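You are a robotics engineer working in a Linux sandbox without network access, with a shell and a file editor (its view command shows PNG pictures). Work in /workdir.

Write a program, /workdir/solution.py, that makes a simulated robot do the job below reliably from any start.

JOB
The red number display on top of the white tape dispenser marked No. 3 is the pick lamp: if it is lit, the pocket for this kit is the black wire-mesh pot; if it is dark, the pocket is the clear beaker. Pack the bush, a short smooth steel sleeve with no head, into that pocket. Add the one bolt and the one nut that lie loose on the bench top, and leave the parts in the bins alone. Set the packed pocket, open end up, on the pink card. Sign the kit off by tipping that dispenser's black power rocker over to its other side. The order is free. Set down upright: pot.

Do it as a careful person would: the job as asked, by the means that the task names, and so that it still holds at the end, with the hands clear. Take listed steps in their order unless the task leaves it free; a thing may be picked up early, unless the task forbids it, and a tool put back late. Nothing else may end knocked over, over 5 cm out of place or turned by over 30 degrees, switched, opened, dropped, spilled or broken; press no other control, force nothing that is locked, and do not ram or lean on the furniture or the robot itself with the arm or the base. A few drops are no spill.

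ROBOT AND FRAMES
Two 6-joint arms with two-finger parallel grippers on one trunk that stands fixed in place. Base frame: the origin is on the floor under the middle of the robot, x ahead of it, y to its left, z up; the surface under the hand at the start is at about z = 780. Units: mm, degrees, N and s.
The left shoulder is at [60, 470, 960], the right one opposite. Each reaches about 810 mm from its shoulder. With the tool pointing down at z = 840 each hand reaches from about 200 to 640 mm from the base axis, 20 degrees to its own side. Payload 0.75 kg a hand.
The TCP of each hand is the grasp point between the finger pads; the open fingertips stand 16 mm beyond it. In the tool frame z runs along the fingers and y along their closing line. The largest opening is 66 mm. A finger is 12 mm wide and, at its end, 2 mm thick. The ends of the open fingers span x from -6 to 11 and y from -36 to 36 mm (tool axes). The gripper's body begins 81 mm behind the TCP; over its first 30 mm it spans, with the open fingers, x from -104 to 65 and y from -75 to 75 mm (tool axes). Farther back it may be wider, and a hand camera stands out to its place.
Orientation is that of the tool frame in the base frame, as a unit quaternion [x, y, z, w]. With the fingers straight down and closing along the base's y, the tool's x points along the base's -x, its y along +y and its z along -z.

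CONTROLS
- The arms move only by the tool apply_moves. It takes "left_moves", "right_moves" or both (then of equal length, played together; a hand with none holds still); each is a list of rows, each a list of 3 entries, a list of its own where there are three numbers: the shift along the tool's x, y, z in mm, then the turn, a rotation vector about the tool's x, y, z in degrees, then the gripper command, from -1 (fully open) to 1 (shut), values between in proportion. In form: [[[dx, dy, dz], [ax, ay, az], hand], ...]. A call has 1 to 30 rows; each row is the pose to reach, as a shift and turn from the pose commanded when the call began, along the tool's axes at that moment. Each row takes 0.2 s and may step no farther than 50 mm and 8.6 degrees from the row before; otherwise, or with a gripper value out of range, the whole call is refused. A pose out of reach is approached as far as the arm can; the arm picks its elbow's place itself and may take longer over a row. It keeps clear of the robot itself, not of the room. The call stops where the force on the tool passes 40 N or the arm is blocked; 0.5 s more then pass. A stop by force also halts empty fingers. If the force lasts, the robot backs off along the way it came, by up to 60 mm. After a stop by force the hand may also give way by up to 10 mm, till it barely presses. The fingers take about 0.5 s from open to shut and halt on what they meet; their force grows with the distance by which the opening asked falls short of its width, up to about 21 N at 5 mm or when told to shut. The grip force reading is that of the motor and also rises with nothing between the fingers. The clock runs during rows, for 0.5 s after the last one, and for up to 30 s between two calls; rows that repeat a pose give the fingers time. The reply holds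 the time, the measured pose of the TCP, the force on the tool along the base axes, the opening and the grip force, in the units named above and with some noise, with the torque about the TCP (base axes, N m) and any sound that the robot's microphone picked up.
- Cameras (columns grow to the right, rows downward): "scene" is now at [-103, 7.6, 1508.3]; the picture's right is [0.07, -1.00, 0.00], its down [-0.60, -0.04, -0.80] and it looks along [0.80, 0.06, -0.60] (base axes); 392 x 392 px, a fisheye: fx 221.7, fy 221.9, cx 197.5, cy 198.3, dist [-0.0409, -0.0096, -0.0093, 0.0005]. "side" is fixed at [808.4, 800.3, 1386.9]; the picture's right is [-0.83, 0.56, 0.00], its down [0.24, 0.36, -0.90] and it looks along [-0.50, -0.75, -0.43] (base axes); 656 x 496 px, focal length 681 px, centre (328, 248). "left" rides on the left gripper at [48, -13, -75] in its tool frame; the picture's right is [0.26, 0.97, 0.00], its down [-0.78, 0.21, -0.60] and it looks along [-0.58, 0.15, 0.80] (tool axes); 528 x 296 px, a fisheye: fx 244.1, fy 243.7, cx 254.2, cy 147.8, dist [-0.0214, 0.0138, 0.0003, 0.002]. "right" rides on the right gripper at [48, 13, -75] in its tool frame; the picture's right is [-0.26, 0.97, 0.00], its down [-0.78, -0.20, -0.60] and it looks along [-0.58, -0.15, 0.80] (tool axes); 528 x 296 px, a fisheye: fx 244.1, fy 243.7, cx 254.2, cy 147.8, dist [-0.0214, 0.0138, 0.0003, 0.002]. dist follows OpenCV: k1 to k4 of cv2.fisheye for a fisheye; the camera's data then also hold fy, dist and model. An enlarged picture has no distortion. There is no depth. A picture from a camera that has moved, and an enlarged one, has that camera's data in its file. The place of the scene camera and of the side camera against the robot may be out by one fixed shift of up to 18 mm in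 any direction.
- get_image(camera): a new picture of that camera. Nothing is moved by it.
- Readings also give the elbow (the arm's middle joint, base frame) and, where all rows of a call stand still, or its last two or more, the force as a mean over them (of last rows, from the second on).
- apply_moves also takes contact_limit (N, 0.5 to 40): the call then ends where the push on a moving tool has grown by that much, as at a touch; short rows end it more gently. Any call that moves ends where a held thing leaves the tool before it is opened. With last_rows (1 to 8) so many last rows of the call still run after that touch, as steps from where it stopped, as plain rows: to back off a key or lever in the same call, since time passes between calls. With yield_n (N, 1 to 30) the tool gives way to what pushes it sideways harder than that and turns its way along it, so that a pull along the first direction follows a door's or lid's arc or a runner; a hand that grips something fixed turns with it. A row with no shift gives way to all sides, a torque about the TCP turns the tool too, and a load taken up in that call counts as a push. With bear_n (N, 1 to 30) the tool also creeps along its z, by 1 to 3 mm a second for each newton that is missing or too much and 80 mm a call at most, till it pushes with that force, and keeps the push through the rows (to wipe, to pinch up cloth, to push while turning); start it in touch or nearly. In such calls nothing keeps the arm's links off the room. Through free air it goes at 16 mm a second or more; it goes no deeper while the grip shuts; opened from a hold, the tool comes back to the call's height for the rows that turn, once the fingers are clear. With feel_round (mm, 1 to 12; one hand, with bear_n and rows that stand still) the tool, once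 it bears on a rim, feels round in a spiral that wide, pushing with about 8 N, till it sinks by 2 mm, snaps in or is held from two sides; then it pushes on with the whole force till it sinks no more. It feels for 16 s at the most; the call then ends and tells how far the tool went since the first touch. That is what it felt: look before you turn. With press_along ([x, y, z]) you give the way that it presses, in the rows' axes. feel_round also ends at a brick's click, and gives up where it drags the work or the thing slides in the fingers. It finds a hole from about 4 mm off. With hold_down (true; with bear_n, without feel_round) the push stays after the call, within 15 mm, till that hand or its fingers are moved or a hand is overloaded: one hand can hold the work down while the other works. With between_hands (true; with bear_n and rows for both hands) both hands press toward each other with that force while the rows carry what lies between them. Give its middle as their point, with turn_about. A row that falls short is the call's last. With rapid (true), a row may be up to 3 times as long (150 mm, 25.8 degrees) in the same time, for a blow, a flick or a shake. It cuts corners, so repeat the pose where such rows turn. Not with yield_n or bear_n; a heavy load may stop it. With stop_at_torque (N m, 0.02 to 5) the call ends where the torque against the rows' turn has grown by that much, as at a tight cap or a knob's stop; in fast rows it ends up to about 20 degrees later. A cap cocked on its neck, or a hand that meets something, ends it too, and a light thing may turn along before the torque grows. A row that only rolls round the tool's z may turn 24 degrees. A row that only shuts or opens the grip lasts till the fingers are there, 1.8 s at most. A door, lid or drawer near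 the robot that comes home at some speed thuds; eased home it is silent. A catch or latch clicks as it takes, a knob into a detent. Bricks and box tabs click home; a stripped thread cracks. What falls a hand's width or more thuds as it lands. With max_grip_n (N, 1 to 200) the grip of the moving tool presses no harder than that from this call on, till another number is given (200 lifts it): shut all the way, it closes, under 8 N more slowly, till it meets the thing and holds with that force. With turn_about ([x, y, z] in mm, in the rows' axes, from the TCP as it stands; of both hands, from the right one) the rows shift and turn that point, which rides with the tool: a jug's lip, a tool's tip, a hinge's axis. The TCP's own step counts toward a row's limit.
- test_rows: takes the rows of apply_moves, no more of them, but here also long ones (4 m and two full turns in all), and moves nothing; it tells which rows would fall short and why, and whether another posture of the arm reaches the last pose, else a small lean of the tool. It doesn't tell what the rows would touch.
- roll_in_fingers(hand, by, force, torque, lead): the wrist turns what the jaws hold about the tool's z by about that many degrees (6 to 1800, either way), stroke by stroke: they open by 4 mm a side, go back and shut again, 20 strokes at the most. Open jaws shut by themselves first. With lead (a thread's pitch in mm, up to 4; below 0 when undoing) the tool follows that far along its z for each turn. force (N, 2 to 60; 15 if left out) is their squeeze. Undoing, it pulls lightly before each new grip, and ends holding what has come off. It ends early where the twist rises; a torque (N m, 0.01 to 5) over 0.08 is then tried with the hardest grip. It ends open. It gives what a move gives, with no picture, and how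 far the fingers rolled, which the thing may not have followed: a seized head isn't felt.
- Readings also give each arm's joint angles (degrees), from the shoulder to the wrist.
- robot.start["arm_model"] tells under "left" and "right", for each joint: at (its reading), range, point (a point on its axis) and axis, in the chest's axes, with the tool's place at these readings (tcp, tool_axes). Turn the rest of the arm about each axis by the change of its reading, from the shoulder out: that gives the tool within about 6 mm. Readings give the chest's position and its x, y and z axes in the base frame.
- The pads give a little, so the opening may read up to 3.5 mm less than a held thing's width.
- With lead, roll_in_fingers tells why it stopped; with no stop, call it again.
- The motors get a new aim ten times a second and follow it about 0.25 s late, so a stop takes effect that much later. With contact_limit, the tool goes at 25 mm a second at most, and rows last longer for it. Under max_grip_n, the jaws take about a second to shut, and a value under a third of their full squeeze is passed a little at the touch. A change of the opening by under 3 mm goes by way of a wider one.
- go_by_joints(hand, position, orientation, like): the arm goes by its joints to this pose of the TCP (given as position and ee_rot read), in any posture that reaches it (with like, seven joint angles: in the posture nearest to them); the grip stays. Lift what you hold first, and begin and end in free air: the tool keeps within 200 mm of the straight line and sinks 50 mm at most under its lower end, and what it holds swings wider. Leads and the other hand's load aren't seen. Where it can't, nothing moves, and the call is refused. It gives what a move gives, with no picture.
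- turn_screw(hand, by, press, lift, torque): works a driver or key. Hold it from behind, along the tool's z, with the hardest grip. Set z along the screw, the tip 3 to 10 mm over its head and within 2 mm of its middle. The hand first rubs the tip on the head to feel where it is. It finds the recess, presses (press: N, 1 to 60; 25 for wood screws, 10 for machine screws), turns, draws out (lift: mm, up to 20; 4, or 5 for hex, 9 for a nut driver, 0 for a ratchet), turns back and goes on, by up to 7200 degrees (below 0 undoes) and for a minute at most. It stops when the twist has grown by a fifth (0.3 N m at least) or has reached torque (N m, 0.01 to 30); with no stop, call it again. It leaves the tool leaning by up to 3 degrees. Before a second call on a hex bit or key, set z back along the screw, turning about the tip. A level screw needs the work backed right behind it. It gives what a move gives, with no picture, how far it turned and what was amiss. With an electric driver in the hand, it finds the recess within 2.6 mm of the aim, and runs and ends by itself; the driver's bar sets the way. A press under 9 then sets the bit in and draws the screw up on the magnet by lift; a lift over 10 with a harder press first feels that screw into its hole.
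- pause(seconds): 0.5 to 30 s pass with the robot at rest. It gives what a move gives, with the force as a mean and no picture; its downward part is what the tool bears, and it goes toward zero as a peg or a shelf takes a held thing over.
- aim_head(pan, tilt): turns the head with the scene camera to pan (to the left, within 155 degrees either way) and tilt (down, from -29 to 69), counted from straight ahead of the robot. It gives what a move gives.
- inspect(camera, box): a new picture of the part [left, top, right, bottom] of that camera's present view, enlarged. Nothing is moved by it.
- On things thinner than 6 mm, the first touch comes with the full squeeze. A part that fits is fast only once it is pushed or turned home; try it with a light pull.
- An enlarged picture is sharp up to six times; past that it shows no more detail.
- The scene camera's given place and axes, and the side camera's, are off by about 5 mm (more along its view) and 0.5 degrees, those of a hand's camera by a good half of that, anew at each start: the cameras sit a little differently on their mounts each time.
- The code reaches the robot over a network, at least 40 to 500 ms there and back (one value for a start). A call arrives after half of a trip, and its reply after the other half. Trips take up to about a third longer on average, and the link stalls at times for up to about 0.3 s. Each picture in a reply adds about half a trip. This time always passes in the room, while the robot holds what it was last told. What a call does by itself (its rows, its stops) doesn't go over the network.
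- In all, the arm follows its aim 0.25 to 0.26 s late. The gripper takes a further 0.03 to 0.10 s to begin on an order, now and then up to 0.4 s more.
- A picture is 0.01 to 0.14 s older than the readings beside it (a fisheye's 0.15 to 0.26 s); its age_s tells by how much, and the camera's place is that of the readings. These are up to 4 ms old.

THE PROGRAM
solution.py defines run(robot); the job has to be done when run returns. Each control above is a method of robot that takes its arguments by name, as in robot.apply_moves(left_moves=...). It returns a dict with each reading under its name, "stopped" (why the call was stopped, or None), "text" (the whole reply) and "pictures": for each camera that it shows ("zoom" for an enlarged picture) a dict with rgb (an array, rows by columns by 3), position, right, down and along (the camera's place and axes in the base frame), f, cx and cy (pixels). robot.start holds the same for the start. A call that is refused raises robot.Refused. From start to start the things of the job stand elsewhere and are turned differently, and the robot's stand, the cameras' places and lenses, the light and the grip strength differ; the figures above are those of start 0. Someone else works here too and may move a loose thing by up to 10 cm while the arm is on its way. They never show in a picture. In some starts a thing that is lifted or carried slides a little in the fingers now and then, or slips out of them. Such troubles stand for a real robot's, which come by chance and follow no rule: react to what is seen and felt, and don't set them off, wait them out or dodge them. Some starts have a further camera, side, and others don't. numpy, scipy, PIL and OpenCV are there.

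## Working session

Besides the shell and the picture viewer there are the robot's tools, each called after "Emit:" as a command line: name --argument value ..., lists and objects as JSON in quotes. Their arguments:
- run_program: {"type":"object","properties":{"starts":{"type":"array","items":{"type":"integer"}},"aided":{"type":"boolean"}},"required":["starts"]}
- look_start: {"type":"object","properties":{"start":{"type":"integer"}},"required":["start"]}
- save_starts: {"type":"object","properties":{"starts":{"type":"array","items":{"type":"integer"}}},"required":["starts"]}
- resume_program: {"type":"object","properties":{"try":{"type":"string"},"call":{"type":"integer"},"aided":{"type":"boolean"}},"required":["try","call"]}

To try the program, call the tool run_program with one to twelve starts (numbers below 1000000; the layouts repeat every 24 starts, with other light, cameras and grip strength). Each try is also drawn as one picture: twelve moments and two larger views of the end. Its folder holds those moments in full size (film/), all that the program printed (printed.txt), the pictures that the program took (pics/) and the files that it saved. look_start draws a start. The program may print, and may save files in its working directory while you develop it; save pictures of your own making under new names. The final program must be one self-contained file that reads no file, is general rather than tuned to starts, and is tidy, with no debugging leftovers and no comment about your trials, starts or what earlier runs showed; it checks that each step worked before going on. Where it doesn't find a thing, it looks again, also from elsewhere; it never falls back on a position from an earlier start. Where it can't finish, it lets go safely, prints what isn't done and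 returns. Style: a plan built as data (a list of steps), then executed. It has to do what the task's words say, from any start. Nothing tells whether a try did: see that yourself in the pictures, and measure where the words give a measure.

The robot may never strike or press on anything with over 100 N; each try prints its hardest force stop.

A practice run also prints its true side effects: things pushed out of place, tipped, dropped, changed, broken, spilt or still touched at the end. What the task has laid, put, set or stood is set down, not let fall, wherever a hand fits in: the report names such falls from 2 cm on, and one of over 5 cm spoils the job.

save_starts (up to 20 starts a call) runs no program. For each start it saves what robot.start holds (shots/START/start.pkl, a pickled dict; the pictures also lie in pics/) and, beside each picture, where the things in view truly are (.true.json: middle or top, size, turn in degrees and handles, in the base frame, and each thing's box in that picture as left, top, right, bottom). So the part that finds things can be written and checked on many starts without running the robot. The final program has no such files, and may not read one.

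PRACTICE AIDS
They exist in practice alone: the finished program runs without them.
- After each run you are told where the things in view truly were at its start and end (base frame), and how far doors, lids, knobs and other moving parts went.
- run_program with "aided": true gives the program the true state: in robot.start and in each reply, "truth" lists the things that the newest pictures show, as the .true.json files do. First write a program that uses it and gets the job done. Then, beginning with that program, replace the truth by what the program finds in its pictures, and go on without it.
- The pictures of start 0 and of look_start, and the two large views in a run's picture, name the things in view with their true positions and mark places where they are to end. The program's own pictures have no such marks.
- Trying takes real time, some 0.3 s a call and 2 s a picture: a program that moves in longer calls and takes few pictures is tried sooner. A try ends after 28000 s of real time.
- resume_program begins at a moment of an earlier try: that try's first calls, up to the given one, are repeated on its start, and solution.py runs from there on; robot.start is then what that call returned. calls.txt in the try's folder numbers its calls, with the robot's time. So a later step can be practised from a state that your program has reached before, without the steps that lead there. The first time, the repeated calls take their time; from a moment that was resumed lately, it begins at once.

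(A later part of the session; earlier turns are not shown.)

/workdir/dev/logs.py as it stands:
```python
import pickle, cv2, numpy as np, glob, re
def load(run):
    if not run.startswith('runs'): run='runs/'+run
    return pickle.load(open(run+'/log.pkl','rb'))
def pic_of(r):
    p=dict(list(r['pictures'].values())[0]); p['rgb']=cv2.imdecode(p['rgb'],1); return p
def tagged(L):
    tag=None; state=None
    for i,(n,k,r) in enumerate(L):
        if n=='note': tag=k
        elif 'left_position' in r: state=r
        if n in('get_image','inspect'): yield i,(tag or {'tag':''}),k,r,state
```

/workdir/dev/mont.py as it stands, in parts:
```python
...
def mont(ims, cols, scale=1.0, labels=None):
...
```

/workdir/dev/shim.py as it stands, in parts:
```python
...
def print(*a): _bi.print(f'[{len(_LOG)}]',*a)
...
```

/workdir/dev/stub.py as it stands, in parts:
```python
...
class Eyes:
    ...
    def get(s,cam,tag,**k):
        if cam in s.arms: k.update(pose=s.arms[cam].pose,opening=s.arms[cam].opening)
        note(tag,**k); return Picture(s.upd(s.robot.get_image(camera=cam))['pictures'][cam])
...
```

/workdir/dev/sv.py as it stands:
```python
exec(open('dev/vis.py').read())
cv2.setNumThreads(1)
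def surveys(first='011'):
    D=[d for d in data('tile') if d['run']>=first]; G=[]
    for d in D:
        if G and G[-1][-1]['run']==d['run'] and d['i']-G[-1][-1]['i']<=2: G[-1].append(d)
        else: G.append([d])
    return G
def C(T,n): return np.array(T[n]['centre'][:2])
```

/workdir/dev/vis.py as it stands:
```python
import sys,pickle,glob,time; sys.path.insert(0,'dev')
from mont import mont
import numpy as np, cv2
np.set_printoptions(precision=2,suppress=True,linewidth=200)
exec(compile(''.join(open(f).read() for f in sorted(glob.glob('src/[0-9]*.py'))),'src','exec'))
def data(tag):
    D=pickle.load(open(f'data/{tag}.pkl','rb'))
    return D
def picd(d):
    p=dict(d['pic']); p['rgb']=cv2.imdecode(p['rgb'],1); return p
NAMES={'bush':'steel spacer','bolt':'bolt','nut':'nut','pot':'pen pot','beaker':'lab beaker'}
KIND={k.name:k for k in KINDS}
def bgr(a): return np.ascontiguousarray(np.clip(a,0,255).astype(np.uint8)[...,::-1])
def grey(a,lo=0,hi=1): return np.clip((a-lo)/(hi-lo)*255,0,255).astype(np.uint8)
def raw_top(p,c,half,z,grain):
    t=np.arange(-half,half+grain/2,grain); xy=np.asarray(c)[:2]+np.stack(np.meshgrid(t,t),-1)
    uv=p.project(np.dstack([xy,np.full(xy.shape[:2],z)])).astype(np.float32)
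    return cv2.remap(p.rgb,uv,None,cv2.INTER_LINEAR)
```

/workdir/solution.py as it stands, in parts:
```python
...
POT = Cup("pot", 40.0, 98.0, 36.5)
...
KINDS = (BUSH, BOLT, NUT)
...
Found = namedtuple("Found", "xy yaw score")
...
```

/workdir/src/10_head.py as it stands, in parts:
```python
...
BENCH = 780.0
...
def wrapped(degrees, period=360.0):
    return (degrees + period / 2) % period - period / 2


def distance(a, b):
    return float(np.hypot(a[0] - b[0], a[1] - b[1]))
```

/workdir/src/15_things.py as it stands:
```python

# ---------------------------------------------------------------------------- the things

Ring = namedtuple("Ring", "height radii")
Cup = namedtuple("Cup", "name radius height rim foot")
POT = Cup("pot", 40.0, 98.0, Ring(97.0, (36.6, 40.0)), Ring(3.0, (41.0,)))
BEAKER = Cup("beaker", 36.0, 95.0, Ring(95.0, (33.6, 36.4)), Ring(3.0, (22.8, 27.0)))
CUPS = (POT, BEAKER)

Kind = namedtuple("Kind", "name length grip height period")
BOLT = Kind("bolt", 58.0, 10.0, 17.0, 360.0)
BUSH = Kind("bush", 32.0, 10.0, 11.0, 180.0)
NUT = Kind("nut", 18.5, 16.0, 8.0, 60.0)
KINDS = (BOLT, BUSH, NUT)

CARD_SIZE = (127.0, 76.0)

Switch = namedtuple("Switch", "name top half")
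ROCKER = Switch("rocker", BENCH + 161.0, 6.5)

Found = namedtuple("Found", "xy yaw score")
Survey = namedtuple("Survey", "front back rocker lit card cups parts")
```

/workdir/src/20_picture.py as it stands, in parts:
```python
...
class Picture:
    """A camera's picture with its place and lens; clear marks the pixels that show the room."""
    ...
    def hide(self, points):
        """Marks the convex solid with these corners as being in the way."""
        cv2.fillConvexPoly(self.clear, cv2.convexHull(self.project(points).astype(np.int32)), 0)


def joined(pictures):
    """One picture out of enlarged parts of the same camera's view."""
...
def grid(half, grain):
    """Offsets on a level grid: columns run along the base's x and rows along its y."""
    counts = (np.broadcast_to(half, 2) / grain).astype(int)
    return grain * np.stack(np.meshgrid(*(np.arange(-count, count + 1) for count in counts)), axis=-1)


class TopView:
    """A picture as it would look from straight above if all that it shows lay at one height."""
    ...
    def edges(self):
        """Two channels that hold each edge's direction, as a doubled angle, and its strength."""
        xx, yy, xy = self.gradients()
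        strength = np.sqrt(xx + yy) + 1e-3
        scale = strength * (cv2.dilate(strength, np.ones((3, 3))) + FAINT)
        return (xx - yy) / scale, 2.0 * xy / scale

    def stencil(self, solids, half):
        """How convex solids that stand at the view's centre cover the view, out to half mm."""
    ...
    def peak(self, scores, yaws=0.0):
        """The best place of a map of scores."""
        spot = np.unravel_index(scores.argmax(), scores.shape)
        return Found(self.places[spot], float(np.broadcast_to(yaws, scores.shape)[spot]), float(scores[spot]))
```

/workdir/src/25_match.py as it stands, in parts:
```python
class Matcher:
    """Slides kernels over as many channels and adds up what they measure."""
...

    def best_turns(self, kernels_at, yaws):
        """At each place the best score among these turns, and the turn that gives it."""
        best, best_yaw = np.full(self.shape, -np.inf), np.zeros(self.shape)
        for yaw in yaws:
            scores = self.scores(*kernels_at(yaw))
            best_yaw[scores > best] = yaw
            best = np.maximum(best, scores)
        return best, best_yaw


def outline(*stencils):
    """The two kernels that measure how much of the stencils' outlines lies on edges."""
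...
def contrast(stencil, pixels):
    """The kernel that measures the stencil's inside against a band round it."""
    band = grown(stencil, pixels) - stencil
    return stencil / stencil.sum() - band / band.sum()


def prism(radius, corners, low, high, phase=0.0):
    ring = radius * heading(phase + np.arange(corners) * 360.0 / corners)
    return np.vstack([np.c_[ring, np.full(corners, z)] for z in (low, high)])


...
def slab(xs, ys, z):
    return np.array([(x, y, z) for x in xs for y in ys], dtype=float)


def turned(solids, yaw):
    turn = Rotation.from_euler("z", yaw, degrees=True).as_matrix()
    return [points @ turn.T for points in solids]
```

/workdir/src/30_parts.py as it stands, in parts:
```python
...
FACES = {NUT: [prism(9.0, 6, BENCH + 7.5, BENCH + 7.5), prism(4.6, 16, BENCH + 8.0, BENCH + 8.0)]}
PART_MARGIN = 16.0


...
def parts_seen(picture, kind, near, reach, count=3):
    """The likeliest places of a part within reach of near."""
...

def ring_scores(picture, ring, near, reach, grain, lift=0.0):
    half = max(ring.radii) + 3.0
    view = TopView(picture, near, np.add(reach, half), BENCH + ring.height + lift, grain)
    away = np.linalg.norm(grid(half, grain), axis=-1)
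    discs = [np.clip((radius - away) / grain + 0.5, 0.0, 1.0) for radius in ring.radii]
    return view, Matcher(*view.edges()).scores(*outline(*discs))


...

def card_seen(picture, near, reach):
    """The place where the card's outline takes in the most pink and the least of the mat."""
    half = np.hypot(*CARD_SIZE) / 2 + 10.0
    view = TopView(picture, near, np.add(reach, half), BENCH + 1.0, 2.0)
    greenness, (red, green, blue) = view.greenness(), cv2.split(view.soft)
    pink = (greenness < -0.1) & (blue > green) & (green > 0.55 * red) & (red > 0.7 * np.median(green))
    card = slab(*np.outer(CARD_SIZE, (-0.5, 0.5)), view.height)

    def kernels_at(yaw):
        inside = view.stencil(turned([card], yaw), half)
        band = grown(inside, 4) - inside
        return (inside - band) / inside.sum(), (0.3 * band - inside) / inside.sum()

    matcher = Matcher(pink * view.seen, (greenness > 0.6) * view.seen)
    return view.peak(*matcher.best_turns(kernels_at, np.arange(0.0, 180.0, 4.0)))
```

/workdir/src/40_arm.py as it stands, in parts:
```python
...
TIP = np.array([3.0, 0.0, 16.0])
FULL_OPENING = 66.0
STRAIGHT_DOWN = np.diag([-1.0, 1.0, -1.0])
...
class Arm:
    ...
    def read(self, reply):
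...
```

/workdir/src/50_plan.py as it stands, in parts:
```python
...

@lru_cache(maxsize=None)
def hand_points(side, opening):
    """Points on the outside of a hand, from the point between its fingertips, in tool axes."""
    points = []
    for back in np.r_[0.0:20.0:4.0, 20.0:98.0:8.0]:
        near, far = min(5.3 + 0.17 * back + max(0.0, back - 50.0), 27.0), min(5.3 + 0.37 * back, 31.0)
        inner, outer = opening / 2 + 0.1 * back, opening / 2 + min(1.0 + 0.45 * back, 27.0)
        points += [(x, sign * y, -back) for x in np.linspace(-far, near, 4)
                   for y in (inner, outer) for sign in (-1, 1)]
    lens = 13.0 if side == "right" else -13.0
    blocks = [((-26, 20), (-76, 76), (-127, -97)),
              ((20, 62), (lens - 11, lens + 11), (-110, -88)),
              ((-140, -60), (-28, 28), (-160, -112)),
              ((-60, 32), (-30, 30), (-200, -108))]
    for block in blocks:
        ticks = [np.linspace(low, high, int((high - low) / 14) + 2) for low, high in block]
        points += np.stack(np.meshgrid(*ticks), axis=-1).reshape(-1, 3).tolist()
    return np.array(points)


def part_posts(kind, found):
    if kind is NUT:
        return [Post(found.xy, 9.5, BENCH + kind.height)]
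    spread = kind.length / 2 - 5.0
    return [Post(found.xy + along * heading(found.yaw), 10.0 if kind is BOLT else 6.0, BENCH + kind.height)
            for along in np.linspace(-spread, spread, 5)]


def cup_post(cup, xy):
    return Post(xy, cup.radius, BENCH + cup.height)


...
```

```bash
cd /workdir; sed -i 's/Ring(3.0, (41.0,))/Ring(6.0, (41.0,))/' src/15_things.py
cat > src/32_panel.py <<'E'


# The dispenser's dark key panel, counted from the power rocker's middle.
PANEL_TOP = BENCH + 155.0
PANEL_X, PANEL_Y = (-16.7, 16.7), (-113.0, 15.5)
DISPLAY = np.array([0.0, -101.0])
PANEL_TURNS = np.arange(-12.0, 12.1, 2.0)


def whiteness(view):
    grey = view.soft.min(axis=2)
    return view.seen * np.clip(4.0 * grey / np.percentile(grey, 98) - 2.4, -1.0, 1.0)


def panel_seen(picture, near, reach):
    """The rocker's place, by the dark panel on the dispenser's white top."""
    half = 10.0 - PANEL_Y[0]
    view = TopView(picture, near, np.add(reach, half), PANEL_TOP, 1.0)

    def kernels_at(yaw):
        return [-0.5 * contrast(view.stencil(turned([slab(PANEL_X, PANEL_Y, PANEL_TOP)], yaw), half), 6)]

    return view.peak(*Matcher(whiteness(view)).best_turns(kernels_at, PANEL_TURNS))


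def display_lit(picture, rocker):
    middle = rocker.xy + turned([np.r_[DISPLAY, 0.0]], rocker.yaw)[0][:2]
    red, green, blue = cv2.split(TopView(picture, middle, (13.0, 8.0), PANEL_TOP, 0.5).rgb)
    return bool(np.mean(red > 1.4 * np.maximum(green, blue) + 40.0) > 0.05)


def rocker_seen(picture, near, reach):
    """The rocker's place from close by, by its marks O and I and by the panel's end."""
    fits = []
    for lift in np.arange(-15.0, 15.1, 3.0):
        top, half = ROCKER.top + lift, 24.0
        view = TopView(picture, near, reach + half, top, 0.35)
        circle = [prism(radius, 20, top, top) - (0.0, 5.4, 0.0) for radius in (3.2, 2.0)]
        shapes = [*circle, slab((-0.7, 0.7), (2.2, 8.6), top), slab((-8.0, 8.0), (-9.5, 9.5), top),
                  slab(PANEL_X, (-40.0, PANEL_Y[1]), PANEL_TOP + lift)]

        def kernels_at(yaw):
            outer, inner, stroke, face, panel = (view.stencil([shape], half) for shape in turned(shapes, yaw))
            marks = outer - inner + stroke
            return [0.3 * (marks / marks.sum() - face / face.sum()) - 0.2 * contrast(panel, 8)]

        fits.append(view.peak(*Matcher(whiteness(view)).best_turns(kernels_at, PANEL_TURNS[::2])))
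    return max(fits, key=lambda fit: fit.score)
E
cat > dev/t12.py <<'E'
exec(open('dev/sv.py').read())
n='third dispenser power switch'
if sys.argv[1]=='0':
  for tag in('back','dispenser'):
    out=[]
    for d in data(tag):
        if d['run']<'011': continue
        p=Picture(picd(d)); f=panel_seen(p,(660,200),(150,200)); e=f.xy-C(d['T'],n)
        out.append((f.score,*e,f.yaw,display_lit(p,f)==(d['T'][n]['now']>0)))
    out=np.array(out); print(tag,len(out),out.min(0),np.median(out,0),out.max(0))
  out=[panel_seen(joined([Picture(picd(d)) for d in g]),(420,-100),(150,300)).score for g in surveys()[::4]]; print('no panel',max(out))
else:
  ims=[];lb=[]
  for d in data('rocker'):
    t0=time.time(); p=Picture(picd(d)); f=rocker_seen(p,C(d['T'],n),25)
    v=TopView(p,f.xy,24,ROCKER.top,0.3); im=bgr(v.rgb); cv2.drawMarker(im,(80,80),(0,0,255),0,8)
    ims.append(im); lb.append('%.2f %d'%(f.score,f.yaw))
  print(time.time()-t0)
  cv2.imwrite('view/a.png',mont(ims,11,1,lb))
E
(python3 dev/t12.py 0 & python3 dev/t12.py 1; wait)
```

```text
0.3956160545349121
back 39 [  0.7 -11.   -6.   -2.    0. ] [0.76 9.   9.   0.   1.  ] [ 0.8 33.  20.   0.   1. ]
dispenser 68 [  0.7 -11.   -6.   -2.    1. ] [0.8 8.  8.  0.  1. ] [ 0.84 33.   20.    0.    1.  ]
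no panel 0.39789658784866333
```

View /workdir/view/a.png

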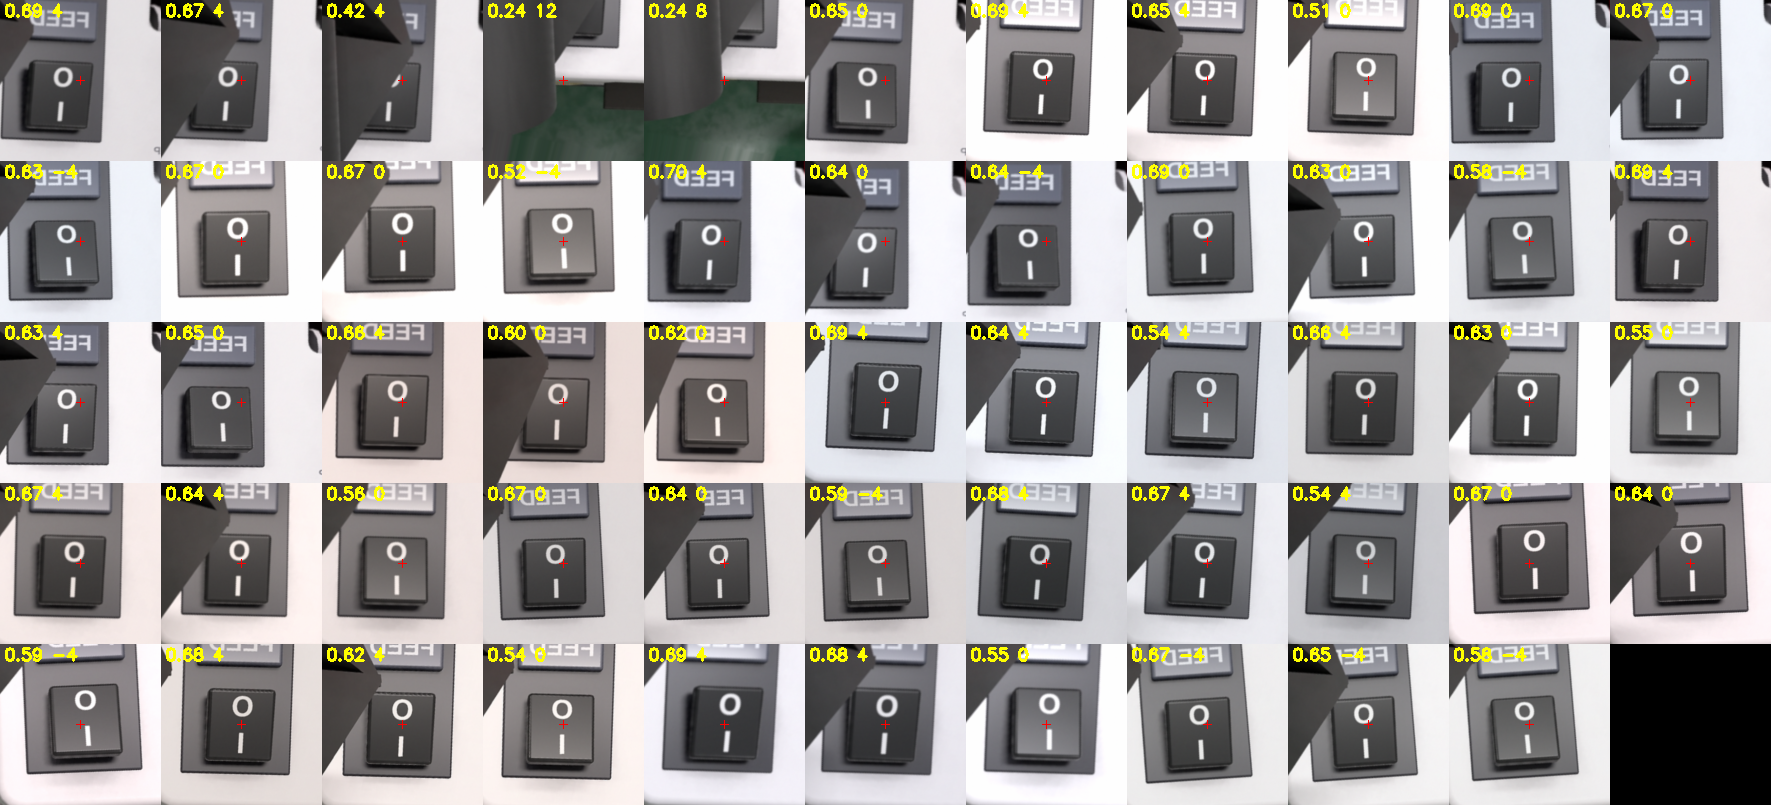

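```bash
cd /workdir; cat > dev/t13.py <<'E'
exec(open('dev/sv.py').read())
from logs import load
n='third dispenser power switch'
for tag in('back','dispenser'):
    fr={True:[],False:[]}
    for d in data(tag):
        if d['run']<'011': continue
        p=Picture(picd(d)); f=panel_seen(p,C(d['T'],n),(40,40))
        middle = f.xy + turned([np.r_[DISPLAY, 0.0]], f.yaw)[0][:2]
        red, green, blue = cv2.split(TopView(p, middle, (13.0, 8.0), PANEL_TOP, 0.5).rgb)
        fr[d['T'][n]['now']>0].append(np.percentile(red-np.maximum(green,blue),90))
    print(tag,np.sort(fr[True])[:5],np.sort(fr[False])[-5:])
D=[d for d in data('rocker') if d['run']>='012']
for run in sorted({d['run'] for d in D}):
    L=load(run); ds=[d for d in D if d['run']==run]
    zs=[]
    for nme,k,r in L[ds[1]['i']:ds[2]['i']]:
        if 'bear_n' in k: zs.append(r['left_position'][2]+(Rotation.from_quat(r['left_ee_rot']).as_matrix()@(-2.3,0,16))[2])
    s=f'{run} touch {zs[-1]:.1f} '
    for d in ds[:2]:
        p=Picture(picd(d)); f=rocker_seen(p,C(d['T'],n),25)
        # panel width at nominal height, measured on the FEED..60 gap rows
        v=TopView(p,f.xy+(0,10),(32,3),PANEL_TOP,0.1); g=v.rgb.min(2).mean(0); dg=np.gradient(cv2.GaussianBlur(g[None],(0,0),3)[0])
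        w=(dg[380:].argmax()+380-dg[:260].argmin())*0.1
        v=TopView(p,f.xy,15,ROCKER.top,0.1); m=(v.rgb.min(2)>0.62*np.percentile(v.rgb.min(2),99.5)).astype(np.uint8)
        nn,lab,st,ce=cv2.connectedComponentsWithStats(m); ok=[i for i in range(1,nn) if 450<st[i,4]<2600 and st[i,0]>0 and st[i,1]>0 and st[i,0]+st[i,2]<300 and st[i,1]+st[i,3]<300]
        s+=f'| w {w:.1f} dist {np.linalg.norm(v.eye):.0f} '+(f'O {st[ok[0],2:4]} I {st[ok[1],2:4]} gap {np.linalg.norm(ce[ok[0]]-ce[ok[1]]):.0f} ' if len(ok)==2 else '')
    print(s)
E
python3 dev/t13.py
```

```text
back [62.72 63.13 64.5  65.65 65.99] [ 9.59  9.78  9.92 10.71 12.  ]
dispenser [77.82 80.57 84.65 86.73 86.88] [11.   11.   11.17 11.91 12.24]
012_start28 touch 939.3 | w 33.0 dist 170 O [58 61] I [16 60] gap 106 | w 33.0 dist 146 O [59 61] I [15 60] gap 106 
012_start29 touch 937.7 | w 32.3 dist 174 O [57 59] I [14 58] gap 103 | w 32.2 dist 143 O [57 59] I [14 58] gap 103 
012_start31 touch 938.9 | w 34.5 dist 175 O [62 64] I [16 64] gap 110 | w 34.7 dist 148 O [63 65] I [15 64] gap 111 
012_start32 touch 939.4 | w 32.3 dist 175 O [58 60] I [17 59] gap 105 | w 25.6 dist 151 O [58 61] I [16 59] gap 104 
012_start34 touch 941.4 | w 33.2 dist 171 O [59 61] I [14 60] gap 105 | w 33.1 dist 147 O [60 61] I [15 60] gap 105 
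013_start35 touch 937.6 | w 32.2 dist 172 O [57 59] I [15 58] gap 105 | w 25.9 dist 148 O [57 59] I [15 58] gap 104 
013_start36 touch 937.5 | w 33.5 dist 174 O [60 62] I [15 61] gap 108 | w 26.6 dist 148 O [60 63] I [15 61] gap 108 
013_start37 touch 943.3 | w 34.0 dist 177 O [60 64] I [17 62] gap 112 | w 34.0 dist 148 O [60 63] I [17 62] gap 111 
013_start38 touch 939.2 | w 33.6 dist 174 O [59 61] I [15 60] gap 108 | w 33.6 dist 145 O [60 62] I [16 61] gap 108 
013_start39 touch 940.0 | w 33.3 dist 175 O [59 61] I [16 60] gap 106 | w 33.2 dist 146 O [60 61] I [16 60] gap 106 
013_start40 touch 937.0 | w 32.5 dist 173 O [57 58] I [14 58] gap 102 | w 32.4 dist 148 O [57 59] I [15 57] gap 102 
013_start42 touch 936.2 | w 32.9 dist 175 O [58 60] I [17 60] gap 106 | w 33.0 dist 148 O [58 61] I [17 59] gap 107 
013_start44 touch 943.0 | w 36.1 dist 175 O [63 64] I [16 63] gap 114 | w 36.1 dist 149 O [64 65] I [17 64] gap 115 
013_start45 touch 941.9 | w 34.1 dist 171 O [60 62] I [16 61] gap 111 | w 34.1 dist 145 O [60 62] I [15 61] gap 111 
013_start46 touch 937.9 | w 34.4 dist 173 O [63 64] I [19 63] gap 112 | w 34.6 dist 144 O [63 65] I [19 63] gap 113 
013_start47 touch 939.6 | w 33.4 dist 176 O [58 59] I [17 60] gap 105 | w 33.1 dist 146 O [59 60] I [16 59] gap 104 
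```

```bash
cd /workdir; python3 - <<'E'
s=open('src/32_panel.py').read()
i=s.index('def rocker_seen')
s=s[:i]+'''def rocker_seen(picture, near, reach):
    """The rocker's place from close by, by its marks O and I and by the panel's end."""
    top, half = ROCKER.top, 24.0
    view = TopView(picture, near, reach + half, top, 0.35)
    shapes = [*(prism(radius, 20, top, top) - (0.0, 5.35, 0.0) for radius in (3.05, 1.85)),
              slab((-0.75, 0.75), (2.35, 8.35), top), slab((-8.0, 8.0), (-9.5, 9.5), top),
              slab(PANEL_X, (-40.0, PANEL_Y[1]), PANEL_TOP)]

    def kernels_at(yaw, scale):
        outer, inner, stroke, face, panel = (view.stencil([shape * (scale, scale, 1.0)], half)
                                             for shape in turned(shapes, yaw))
        marks = outer - inner + stroke
        return [0.3 * (marks / marks.sum() - face / face.sum()) - 0.2 * contrast(panel, 8)]

    return view.peak(*Matcher(whiteness(view)).best_turns(kernels_at, PANEL_TURNS[::2], SCALES[::2]))
'''
s=s.replace("    return bool(np.mean(red > 1.4 * np.maximum(green, blue) + 40.0) > 0.05)","    return bool(np.percentile(red - np.maximum(green, blue), 90) > 35.0)")
s=s.replace("    def kernels_at(yaw):\n        return [-0.5","    def kernels_at(yaw, _):\n        return [-0.5")
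open('src/32_panel.py','w').write(s)
s=open('src/25_match.py').read()
s=s.replace('''    def best_turns(self, kernels_at, yaws):
        """At each place the best score among these turns, and the turn that gives it."""''','''    def best_turns(self, kernels_at, yaws, scales=(1.0,)):
        """At each place the best score among these turns and scales, and the turn that gives it."""''')
s=s.replace('''        for yaw in yaws:
            scores = self.scores(*kernels_at(yaw))''','''        for yaw, scale in product(yaws, scales):
            scores = self.scores(*kernels_at(yaw, scale))''')
open('src/25_match.py','w').write(s)
s=open('src/30_parts.py').read()
s=s.replace("def kernels_at(yaw):","def kernels_at(yaw, _):")
s=s.replace("PART_MARGIN = 16.0","PART_MARGIN = 16.0\nSCALES = np.arange(0.88, 1.13, 0.02)")
i=s.index('def ring_scores'); j=s.index('def card_seen')
s=s[:i]+'''def ring_scores(picture, ring, near, reach, grain, scales=(1.0,)):
    half = 50.0
    view = TopView(picture, near, np.add(reach, half), BENCH + ring.height, grain)
    away = np.linalg.norm(grid(half, grain), axis=-1)

    def kernels_at(_, scale):
        return outline(*(np.clip((scale * radius - away) / grain + 0.5, 0.0, 1.0) for radius in ring.radii))

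    return view, Matcher(*view.edges()).best_turns(kernels_at, [0.0], scales)[0].clip(0.0)


def cup_seen(picture, cup, near, reach):
    """Where the cup stands, by its foot and its rim."""
    view, foot = ring_scores(picture, cup.foot, near, reach, 1.0)
    _, rim = ring_scores(picture, cup.rim, near, reach, 1.0)
    return view.peak(np.sqrt(foot * cv2.dilate(rim, np.ones((9, 9)))))


def rim_seen(picture, cup, near, reach):
    """Where the cup's mouth is, from close by."""
    view, scores = ring_scores(picture, cup.rim, near, reach, 0.7, SCALES)
    return view.peak(scores)


'''+s[j:]
open('src/30_parts.py','w').write(s)
E
cat > src/52_fingers.py <<'E'


# ---------------------------------------------------------------------------- looking

def fingers_of(arm, length, spare=0.0):
    """The corners of the two fingers' front parts, in the base frame."""
    points = finger_points(max(arm.opening, 0.0), spare)
    points = points[points[:, 2] >= -length]
    return [arm.pose[:3] + (points * (1.0, sign, 1.0)) @ arm.axes.T for sign in (-1, 1)]


def mount_error(picture, arm):
    """By how much a hand camera sits off its given place, in tool axes, from the shut fingers."""
    apex, error = arm.pose[:3] + arm.axes @ (FINGER_HALF, 0.0, 0.0), np.zeros(3)
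    for reach in (10.0, 2.0):
        view = TopView(picture, apex, reach + 12.0, apex[2], 0.2)
        wedge = view.stencil([np.vstack(fingers_of(arm, 44.0)) - np.r_[view.centre, 0.0]], 12.0)
        shade = -np.log(view.soft[..., 1] + 10.0)
        scores = Matcher(*view.edges(), shade).scores(*outline(wedge), 0.2 * contrast(wedge, 8))
        shift = np.r_[view.peak(scores).xy - view.centre, 0.0]
        picture.position -= shift
        error += shift @ arm.axes
    return error
E
python3 - <<'E'
s=open('/workdir/src/50_plan.py').read()
i=s.index('@lru_cache'); j=s.index('    lens = 13.0')
s=s[:i]+'''def finger_points(opening, spare=0.0):
    """Points on one finger, from the point between the fingertips, in tool axes."""
    points = []
    for back in np.r_[0.0:20.0:4.0, 20.0:98.0:8.0]:
        near = min(FINGER_HALF + 0.17 * back + max(0.0, back - 50.0), 27.0) + spare
        far = min(FINGER_HALF + 0.37 * back, 31.0) + spare
        inner, outer = 0.1 * back - spare, min(1.0 + 0.45 * back, 27.0) + spare
        points += [(x, opening / 2 + y, -back) for x in np.linspace(-far, near, 4) for y in (inner, outer)]
    return np.array(points)


@lru_cache(maxsize=None)
def hand_points(side, opening):
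    """Points on the outside of a hand, from the point between its fingertips, in tool axes."""
    points = [point for sign in (-1, 1) for point in finger_points(opening) * (1.0, sign, 1.0)]
'''+s[j:]
open('/workdir/src/50_plan.py','w').write(s)
s=open('/workdir/src/40_arm.py').read()
s=s.replace("FULL_OPENING = 66.0","FINGER_HALF, FULL_OPENING = 5.3, 66.0")
open('/workdir/src/40_arm.py','w').write(s)
E
cat >> dev/sv.py <<'E'
class FakeArm:
    def __init__(s,d):
        s.side=d['cam']; st=d['state']; s.tcp=np.array(st[s.side+'_position']); s.axes=Rotation.from_quat(st[s.side+'_ee_rot']).as_matrix()
        s.opening=st[s.side+'_opening']; s.pose=np.r_[s.tcp+s.axes@TIP,0,0,0]
import os
ERR=pickle.load(open('data/err.pkl','rb')) if os.path.exists('data/err.pkl') else {}
def handpic(d):
    p=Picture(picd(d)); a=FakeArm(d); p.position-=a.axes@ERR.get((d['run'],d['cam']),np.zeros(3))
    for f in fingers_of(a,76,1.0): p.hide(f)
    return p,a
E
cat > dev/t14.py <<'E'
exec(open('dev/sv.py').read())
ims=[];lb=[];ERR={}
for d in data('fingers'):
    p=Picture(picd(d)); a=FakeArm(d); e=mount_error(p,a); ERR[d['run'],d['cam']]=e
    apex=a.pose[:3]+a.axes@(5.3,0,0); v=TopView(p,apex,12,apex[2],0.15); im=bgr(v.rgb*1.5)
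    w=v.stencil([np.vstack(fingers_of(a,44.))-np.r_[v.centre,0]],12); cv2.drawContours(im,cv2.findContours((w>.5).astype(np.uint8),0,1)[0],-1,(0,0,255),1)
    ims.append(im); lb.append('%.1f %.1f'%tuple(e[:2]))
pickle.dump(ERR,open('data/err.pkl','wb')); E=np.array(list(ERR.values())); print(E.mean(0),E.std(0),E[::2].mean(0),E[1::2].mean(0))
cv2.imwrite('view/a.png',mont(ims,11,1,lb))
E
python3 dev/t14.py
```

```text
[0.35 0.8  0.  ] [2.32 1.76 0.02] [ 0.71  0.57 -0.01] [-0.01  1.03  0.01]
```

View /workdir/view/a.png

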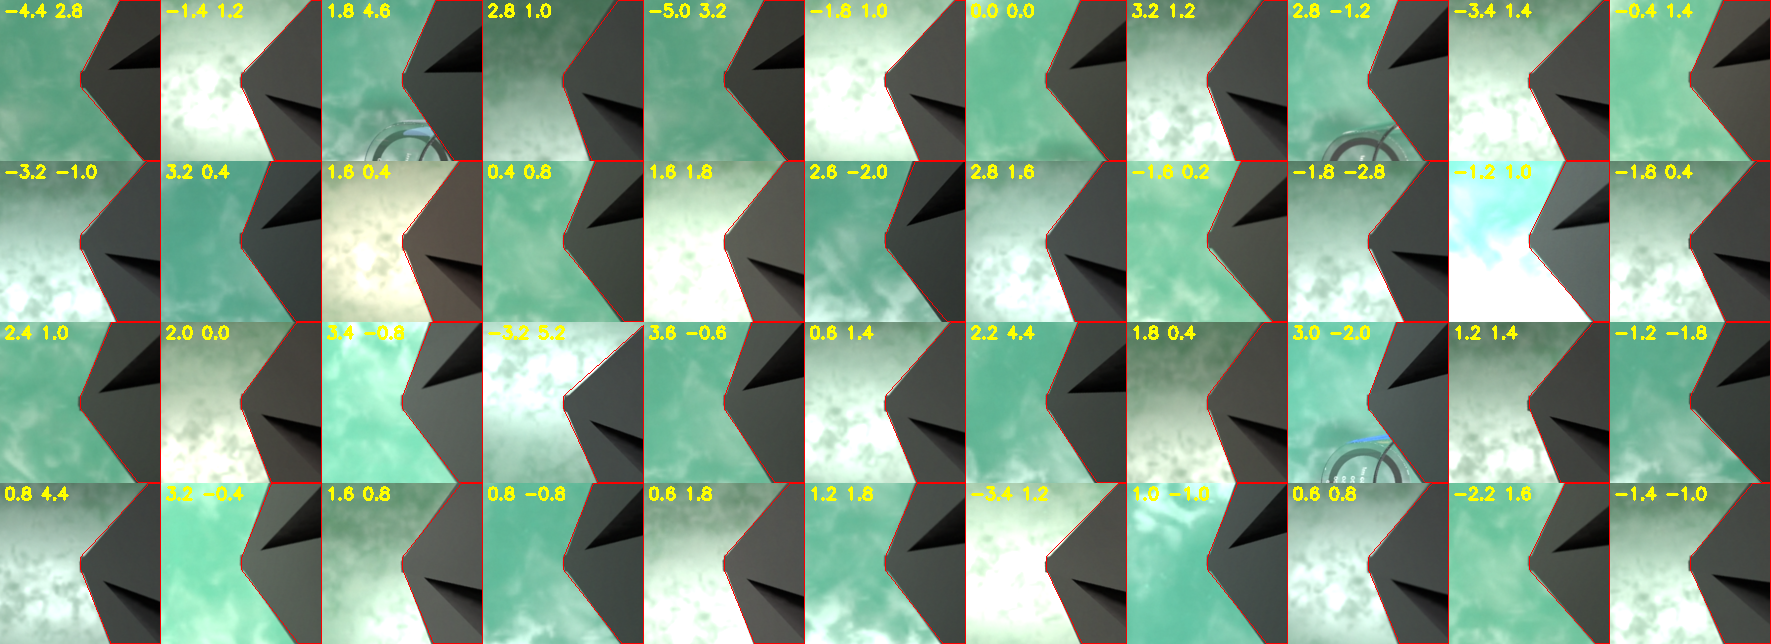

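```bash
cd /workdir; cat >> src/30_parts.py <<'E'


def loose_parts(finds, cups):
    """The best find of each kind that is neither in a cup nor a piece of a better find."""
    parts, taken = {}, [cup_post(cup, xy) for cup, xy in cups.items()]
    for kind, found in sorted(finds, key=lambda find: -find[1].score):
        posts = part_posts(kind, found)
        free = all(distance(mine.xy, other.xy) > other.radius + 1.0 for mine in posts for other in taken)
        if kind not in parts and found.score > SURE_PART and free:
            parts[kind] = found
            taken += posts
    return parts
E
sed -i 's/^PART_MARGIN = 16.0/PART_MARGIN, SURE_PART = 16.0, 0.33/' src/30_parts.py
cat > dev/t15.py <<'E'
exec(open('dev/sv.py').read())
if sys.argv[1]=='0':
    rows=[]
    for d in data('part'):
        if d['run']<'011': continue
        t0=time.time(); p,a=handpic(d); kind=KIND[d['note']['kind']]; t=d['T'][NAMES[kind.name]]
        fs=sorted(parts_seen(p,kind,d['note']['near'],d['note']['reach']+6,3),key=lambda f:-f.score)
        f=fs[0] if fs else Found(np.zeros(2),0,0); sec=max([g.score for g in fs[1:] if distance(g.xy,f.xy)>6]+[0])
        rows.append((d['run'],d['i'],kind.name,a.pose[2],f.score,sec,*(f.xy-t['centre'][:2]),wrapped(f.yaw-t['yaw'],kind.period),time.time()-t0,distance(d['note']['near'],t['centre'])))
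    for k in KINDS:
        for lo,hi in((860,999),(797,860),(0,797)):
            X=np.array([r[4:10] for r in rows if r[2]==k.name and lo<=r[3]<hi and r[10]<10])
            print(k.name,lo,len(X),'score',np.percentile(X[:,0],[0,10,50]),'2nd',X[:,1].max().round(2),'err',np.percentile(np.hypot(X[:,2],X[:,3]),[50,100]),'yaw',np.abs(X[:,4]).max().round(),'t',X[:,5].mean().round(2))
    for r in rows:
        if r[4]<0.3 or r[10]>10 or abs(r[8])>12: print(r[:3],np.array(r[3:]))
else:
    rows=[]
    for d in data('cup'):
        if d['run']<'011': continue
        p,a=handpic(d); c=C(d['T'],'pen pot'); f=rim_seen(p,POT,d['note']['near'],40)
        v,s=ring_scores(p,POT.rim,d['note']['near'],40,0.7,SCALES); s[np.linalg.norm(v.places-f.xy,axis=-1)<12]=0
        rows.append((f.score,s.max(),*(f.xy-c),distance(c,d['note']['near'])))
        if f.score<0.2 or distance(f.xy,c)>16 or rows[-1][-1]>15: print('cup',d['run'],d['i'],np.array(rows[-1]))
    X=np.array(rows); X=X[X[:,4]<15]; print('cup',len(X),np.percentile(X[:,0],[0,5,50]),X[:,1].max(),(X[:,0]/X[:,1]).min(),np.percentile(np.hypot(X[:,2],X[:,3]),[50,100]))
    seen=set()
    for g in surveys():
        T=g[-1]['T']; loose=[k for k in KINDS if distance(C(T,NAMES[k.name]),C(T,'pen pot'))>38 and T[NAMES[k.name]]['centre'][2]<795]
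        key=(g[0]['run'],len(loose))
        if key in seen: continue
        seen.add(key); t0=time.time(); P=joined([Picture(picd(d)) for d in g])
        cups={c:cup_seen(P,c,(420,-100),(240,500)).xy for c in CUPS}
        finds=[(k,f) for k in KINDS for x in(315,525) for y in(320,110,-100,-310,-520) for f in parts_seen(P,k,np.array([x,y]),108)]
        parts=loose_parts(finds,cups); off=cups[POT]-C(T,'pen pot'); s=''
        for k in KINDS:
            if k in loose and k in parts: s+=f" {k.name} {parts[k].score:.2f} e{distance(parts[k].xy-off,C(T,NAMES[k.name])):.0f} y{wrapped(parts[k].yaw-T[NAMES[k.name]]['yaw'],k.period):.0f}"
            elif k in loose: s+=f" {k.name} MISSED {C(T,NAMES[k.name])-C(T,'pen pot')}"
            elif k in parts: s+=f" {k.name} FALSE {parts[k]}"
        rest=[f.score for k,f in finds if all(distance(f.xy-off,C(T,NAMES[q.name]))>q.length/2+12 for q in loose)]
        if s or max(rest)>0.3: print(key,s,f'rest {max(rest):.2f} {time.time()-t0:.0f}s',flush=True)
E
(python3 dev/t15.py 0 > view/o0 & python3 dev/t15.py 1 > view/o1; wait); cat view/o0 view/o1
```

```text
bolt 860 27 score [0.34 0.39 0.47] 2nd 0.32 err [ 6.11 13.54] yaw 178.0 t 0.23
bolt 797 27 score [0.36 0.37 0.47] 2nd 0.3 err [ 5.   11.45] yaw 176.0 t 0.18
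bolt 0 27 score [0.24 0.33 0.42] 2nd 0.33 err [ 4.22 11.66] yaw 180.0 t 0.18
bush 860 28 score [0.31 0.37 0.44] 2nd 0.32 err [ 8.63 42.3 ] yaw 16.0 t 0.11
bush 797 27 score [0.16 0.17 0.38] 2nd 0.31 err [ 5.66 28.74] yaw 18.0 t 0.11
bush 0 19 score [0.27 0.28 0.4 ] 2nd 0.28 err [ 3.16 18.72] yaw 6.0 t 0.1
nut 860 27 score [0.29 0.45 0.63] 2nd 0.35 err [ 7.07 16.33] yaw 30.0 t 0.09
nut 797 44 score [0.33 0.43 0.62] 2nd 0.26 err [ 4.66 14.87] yaw 29.0 t 0.08
nut 0 44 score [0.24 0.44 0.58] 2nd 0.24 err [ 3.96 13.6 ] yaw 29.0 t 0.08
('011_start25', 59, 'bolt') [811.02   0.54   0.     0.6    0.6  175.9    0.12   0.  ]
('011_start33', 68, 'bush') [780.5    0.28   0.19  -0.8   -2.    -2.25   0.1    0.  ]
('012_start28', 29, 'bush') [ 806.84    0.      0.   -327.    244.    -88.      0.03   99.82]
('012_start28', 127, 'bolt') [780.7    0.26   0.14   3.     0.6    2.55   0.18   0.  ]
('012_start30', 95, 'nut') [890.75   0.48   0.02  -3.4   -6.4   29.     0.09   0.  ]
('012_start30', 98, 'nut') [810.53   0.37   0.1   -0.6   -5.    29.     0.09   0.  ]
('012_start30', 105, 'nut') [785.53   0.33   0.     2.6   -5.6   29.     0.06   0.  ]
('012_start30', 135, 'bush') [811.37   0.16   0.14   7.4   -8.6   17.5    0.14   0.  ]
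('012_start30', 164, 'bush') [810.62   0.17   0.15   6.2   -8.8   13.75   0.15   0.  ]
('012_start30', 193, 'bush') [812.27   0.17   0.14   6.8   -9.6   13.75   0.11   0.  ]
('012_start30', 222, 'bush') [812.83   0.17   0.16  16.2  -23.2   -5.     0.11   0.  ]
('012_start30', 251, 'bush') [811.4    0.17   0.11   6.    -8.    13.75   0.1    0.  ]
('012_start30', 280, 'bush') [812.73   0.17   0.14   6.8   -8.8   17.5    0.11   0.  ]
('012_start30', 311, 'bush') [813.56   0.18   0.16  16.4  -23.6   -5.     0.13   0.  ]
('012_start30', 340, 'bush') [811.8    0.17   0.15   6.6   -8.2   13.75   0.11   0.  ]
('012_start31', 59, 'nut') [890.34   0.36   0.02  -5.6   -2.    24.89   0.09   0.  ]
('012_start31', 62, 'nut') [810.5    0.33   0.08  -1.2   -4.   -20.51   0.07   0.  ]
('012_start31', 68, 'nut') [781.29   0.48   0.     1.4   -4.6   24.89   0.04   0.  ]
('012_start31', 77, 'nut') [781.31   0.48   0.     1.4   -4.    24.89   0.05   0.  ]
('012_start32', 104, 'bolt') [ 783.15    0.24    0.23   -1.      5.4  -179.93    0.2     0.  ]
('012_start34', 95, 'bolt') [ 811.58    0.      0.   -343.    -61.    -70.      0.1    74.04]
('012_start34', 139, 'bush') [888.52   0.12   0.1  -17.   -76.   -58.25   0.13  96.05]
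('012_start34', 159, 'bush') [808.1    0.24   0.17   2.6    1.    -2.     0.11   0.  ]
('012_start34', 165, 'bush') [780.09   0.28   0.13   0.     1.     1.75   0.11   0.  ]
('013_start36', 31, 'bolt') [810.3    0.07   0.06 -57.     4.   -57.03   0.2   53.34]
('013_start38', 38, 'bush') [779.02   0.29   0.26  -2.    13.8    5.75   0.1    0.  ]
('013_start38', 71, 'bolt') [809.71   0.11   0.   -15.2   49.    -1.97   0.12  72.84]
('013_start42', 201, 'bush') [780.14   0.28   0.21  -5.8   17.8    5.     0.11   0.  ]
('013_start43', 28, 'bolt') [892.77   0.34   0.09   4.4  -12.8  177.97   0.22   0.  ]
('013_start44', 96, 'bush') [889.92   0.31   0.29 -36.6  -21.2  -16.25   0.11   0.  ]
('013_start44', 106, 'bush') [781.95   0.27   0.21  -9.4   -1.8   -1.25   0.11   0.  ]
('013_start44', 135, 'nut') [893.11   0.41   0.09  -8.4  -13.4   26.41   0.08   0.  ]
('013_start44', 138, 'nut') [812.83   0.37   0.16 -11.   -10.    26.41   0.07   0.  ]
('013_start44', 146, 'nut') [790.68   0.24   0.    -8.    -9.8    0.46   0.05   2.24]
('013_start44', 166, 'nut') [889.61   0.29   0.15  -8.4  -14.    29.89   0.09   0.  ]
('013_start44', 169, 'nut') [810.91   0.39   0.2  -11.4   -9.    23.41   0.07   0.  ]
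('013_start44', 177, 'nut') [784.76   0.28   0.21 -11.    -8.    26.89   0.07   2.  ]
cup 011_start33 78 [ 0.19  0.08 -2.1  -0.7   0.  ]
cup 011_start33 112 [ 0.18  0.08 -1.4   0.    0.  ]
cup 012_start28 66 [ 0.19  0.08 -0.7   0.7   0.  ]
cup 012_start28 99 [ 0.19  0.08 -0.7   1.4   0.  ]
cup 012_start28 102 [ 0.17  0.08 -0.7   0.7   0.  ]
cup 012_start28 135 [0.18 0.07 0.   1.4  0.  ]
cup 012_start28 138 [ 0.16  0.08 -0.7   0.7   0.  ]
cup 012_start29 78 [ 0.17  0.08  1.4  -6.3   0.  ]
cup 012_start29 114 [ 0.2   0.08  1.4  -6.3   0.  ]
cup 012_start29 151 [ 0.17  0.07  1.4  -6.3   0.  ]
cup 012_start30 29 [ 0.18  0.09 -1.4  -4.2   0.  ]
cup 012_start30 75 [ 0.19  0.11 -3.5  -3.5   0.  ]
cup 012_start30 79 [ 0.19  0.09 -1.4  -3.5   0.  ]
cup 012_start31 85 [ 0.17  0.1   0.   -6.3   0.  ]
cup 012_start31 89 [ 0.19  0.1  -0.7  -7.7   0.  ]
cup 012_start31 122 [ 0.16  0.09 -0.7  -5.6   0.  ]
cup 012_start31 125 [ 0.17  0.09  0.7  -6.3   0.  ]
cup 012_start31 162 [0.17 0.09 3.5  3.5  0.  ]
cup 012_start31 178 [ 0.29  0.17  1.4   2.5  26.08]
cup 012_start31 181 [0.18 0.11 4.9  1.4  0.  ]
cup 012_start31 250 [0.18 0.1  1.4  2.1  0.  ]
cup 012_start32 79 [ 0.17  0.09 -2.1   2.8   0.  ]
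cup 012_start32 116 [ 0.17  0.07 -2.8   2.8   0.  ]
cup 012_start32 155 [ 0.18  0.08 -2.8   2.8   0.  ]
cup 012_start32 172 [ 0.25  0.11 -2.9   6.6  22.56]
cup 012_start34 176 [ 0.19  0.08  1.4  -5.6   0.  ]
cup 012_start34 213 [ 0.19  0.1  -2.1   0.7   0.  ]
cup 012_start34 232 [ 0.19  0.09 -2.8   0.    0.  ]
cup 013_start35 131 [ 0.19  0.07  0.   -0.7   0.  ]
cup 013_start36 112 [ 0.19  0.11 -0.7   4.2   0.  ]
cup 013_start36 195 [ 0.17  0.11 -1.4   4.9   0.  ]
cup 013_start37 51 [ 0.16  0.08 -3.5  -2.1   0.  ]
cup 013_start37 90 [ 0.17  0.08 -6.3  -4.9   0.  ]
cup 013_start37 126 [ 0.2   0.09 -4.2   0.    0.  ]
cup 013_start37 129 [ 0.19  0.08 -4.9  -3.5   0.  ]
cup 013_start38 217 [ 0.2  0.1 -3.5  2.1  0. ]
cup 013_start39 77 [ 0.18  0.09  0.   10.5   0.  ]
cup 013_start39 80 [ 0.2   0.11 -2.1   9.8   0.  ]
cup 013_start39 119 [ 0.18  0.1  -2.1   9.1   0.  ]
cup 013_start39 158 [ 0.14  0.08 -3.5   7.7   0.  ]
cup 013_start39 175 [ 0.2   0.12  3.5   6.3  28.  ]
cup 013_start40 129 [ 0.19  0.08 -1.4  -2.1   0.  ]
cup 013_start42 28 [  0.12   0.09 -92.5  -60.8   91.92]
cup 013_start43 52 [ 0.2   0.09  2.1  -7.7   0.  ]
cup 013_start43 92 [ 0.19  0.09  2.1  -7.7   0.  ]
cup 013_start44 31 [ 0.18  0.09 -2.8  -6.3   0.  ]
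cup 013_start44 80 [ 0.18  0.09  0.7  -4.9   0.  ]
cup 013_start44 119 [ 0.18  0.1   2.8  -5.6   0.  ]
cup 013_start44 209 [ 0.18  0.09  1.4  -6.3   0.  ]
cup 013_start45 51 [ 0.17  0.09 -2.1   3.5   0.  ]
cup 013_start45 130 [ 0.18  0.1  -2.8   2.8   0.  ]
cup 013_start46 48 [ 0.19  0.08 -4.2  -3.5   0.  ]
cup 013_start46 51 [ 0.15  0.08  0.   -4.2   0.  ]
cup 013_start46 87 [ 0.2   0.11 -4.2  -4.2   0.  ]
cup 013_start46 90 [ 0.19  0.1  -0.7  -4.9   0.  ]
cup 013_start46 126 [ 0.2   0.09 -2.1  -4.2   0.  ]
cup 013_start46 129 [ 0.17  0.08  0.   -4.9   0.  ]
cup 165 [0.14 0.17 0.22] 0.156903475522995 1.4307457787621223 [ 4.95 10.5 ]
('011_start25', 3)  bolt 0.60 e4 y0 bush 0.47 e6 y2 nut 0.61 e2 y0 rest 0.27 7s
('011_start33', 3)  bolt 0.53 e2 y0 bush 0.47 e3 y5 nut 0.60 e4 y-1 rest 0.29 6s
('012_start28', 3)  bolt 0.50 e4 y0 bush 0.44 e8 y-3 nut 0.61 e2 y-1 rest 0.30 6s
('012_start29', 3)  bolt 0.49 e2 y2 bush 0.53 e1 y1 nut 0.66 e2 y2 rest 0.27 6s
('012_start30', 3)  bolt 0.37 e5 y0 bush 0.48 e6 y-1 nut 0.65 e4 y1 rest 0.29 6s
('012_start30', 1)  bush 0.48 e10 y-1 rest 0.29 6s
('012_start31', 3)  bolt 0.55 e2 y1 bush 0.48 e4 y-2 nut 0.70 e3 y-1 rest 0.29 6s
('012_start32', 3)  bolt 0.46 e3 y0 bush 0.51 e3 y0 nut 0.64 e1 y2 rest 0.30 6s
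('012_start32', 0)  rest 0.30 6s
('012_start34', 3)  bolt 0.57 e2 y2 bush 0.55 e3 y-2 nut 0.62 e1 y4 rest 0.29 6s
('012_start34', 2)  bolt 0.57 e2 y2 bush 0.55 e2 y-2 rest 0.29 7s
('012_start34', 1)  bolt 0.57 e2 y0 rest 0.29 6s
('013_start35', 3)  bolt 0.57 e4 y2 bush 0.48 e5 y0 nut 0.61 e2 y-0 rest 0.29 8s
('013_start36', 3)  bolt 0.41 e2 y2 bush 0.48 e3 y0 nut 0.70 e3 y-0 rest 0.28 6s
('013_start36', 1)  bolt 0.55 e0 y2 rest 0.27 8s
('013_start37', 3)  bolt 0.38 e4 y1 bush 0.50 e4 y1 nut 0.65 e2 y-0 rest 0.31 8s
('013_start37', 0)  rest 0.31 7s
('013_start38', 3)  bolt 0.59 e6 y2 bush 0.51 e5 y-2 nut 0.65 e4 y2 rest 0.30 8s
('013_start38', 2)  bolt 0.62 e5 y2 nut 0.65 e4 y2 rest 0.30 7s
('013_start39', 3)  bolt 0.52 e4 y1 bush 0.52 e5 y-2 nut 0.63 e3 y-1 rest 0.29 7s
('013_start40', 3)  bolt 0.51 e2 y0 bush MISSED [ 86. -60.] nut 0.70 e2 y4 rest 0.28 10s
('013_start42', 3)  bolt 0.56 e4 y3 bush 0.49 e4 y1 nut 0.65 e4 y1 rest 0.28 7s
('013_start42', 2)  bolt 0.57 e3 y-1 bush 0.49 e6 y1 rest 0.28 9s
('013_start43', 3)  bolt 0.55 e4 y2 bush 0.44 e2 y2 nut 0.59 e5 y1 rest 0.29 9s
('013_start43', 1)  nut 0.59 e5 y1 rest 0.29 8s
('013_start44', 3)  bolt 0.54 e3 y1 bush 0.43 e6 y2 nut 0.65 e3 y0 rest 0.28 8s
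('013_start44', 1)  nut 0.65 e4 y4 rest 0.28 7s
('013_start45', 3)  bolt 0.52 e2 y1 bush 0.42 e5 y1 nut 0.64 e2 y-2 rest 0.27 9s
('013_start46', 3)  bolt 0.52 e3 y3 bush 0.45 e4 y-1 nut 0.58 e2 y0 rest 0.28 11s
('013_start47', 3)  bolt 0.61 e5 y1 bush 0.46 e7 y3 nut 0.68 e7 y2 rest 0.28 11s
```

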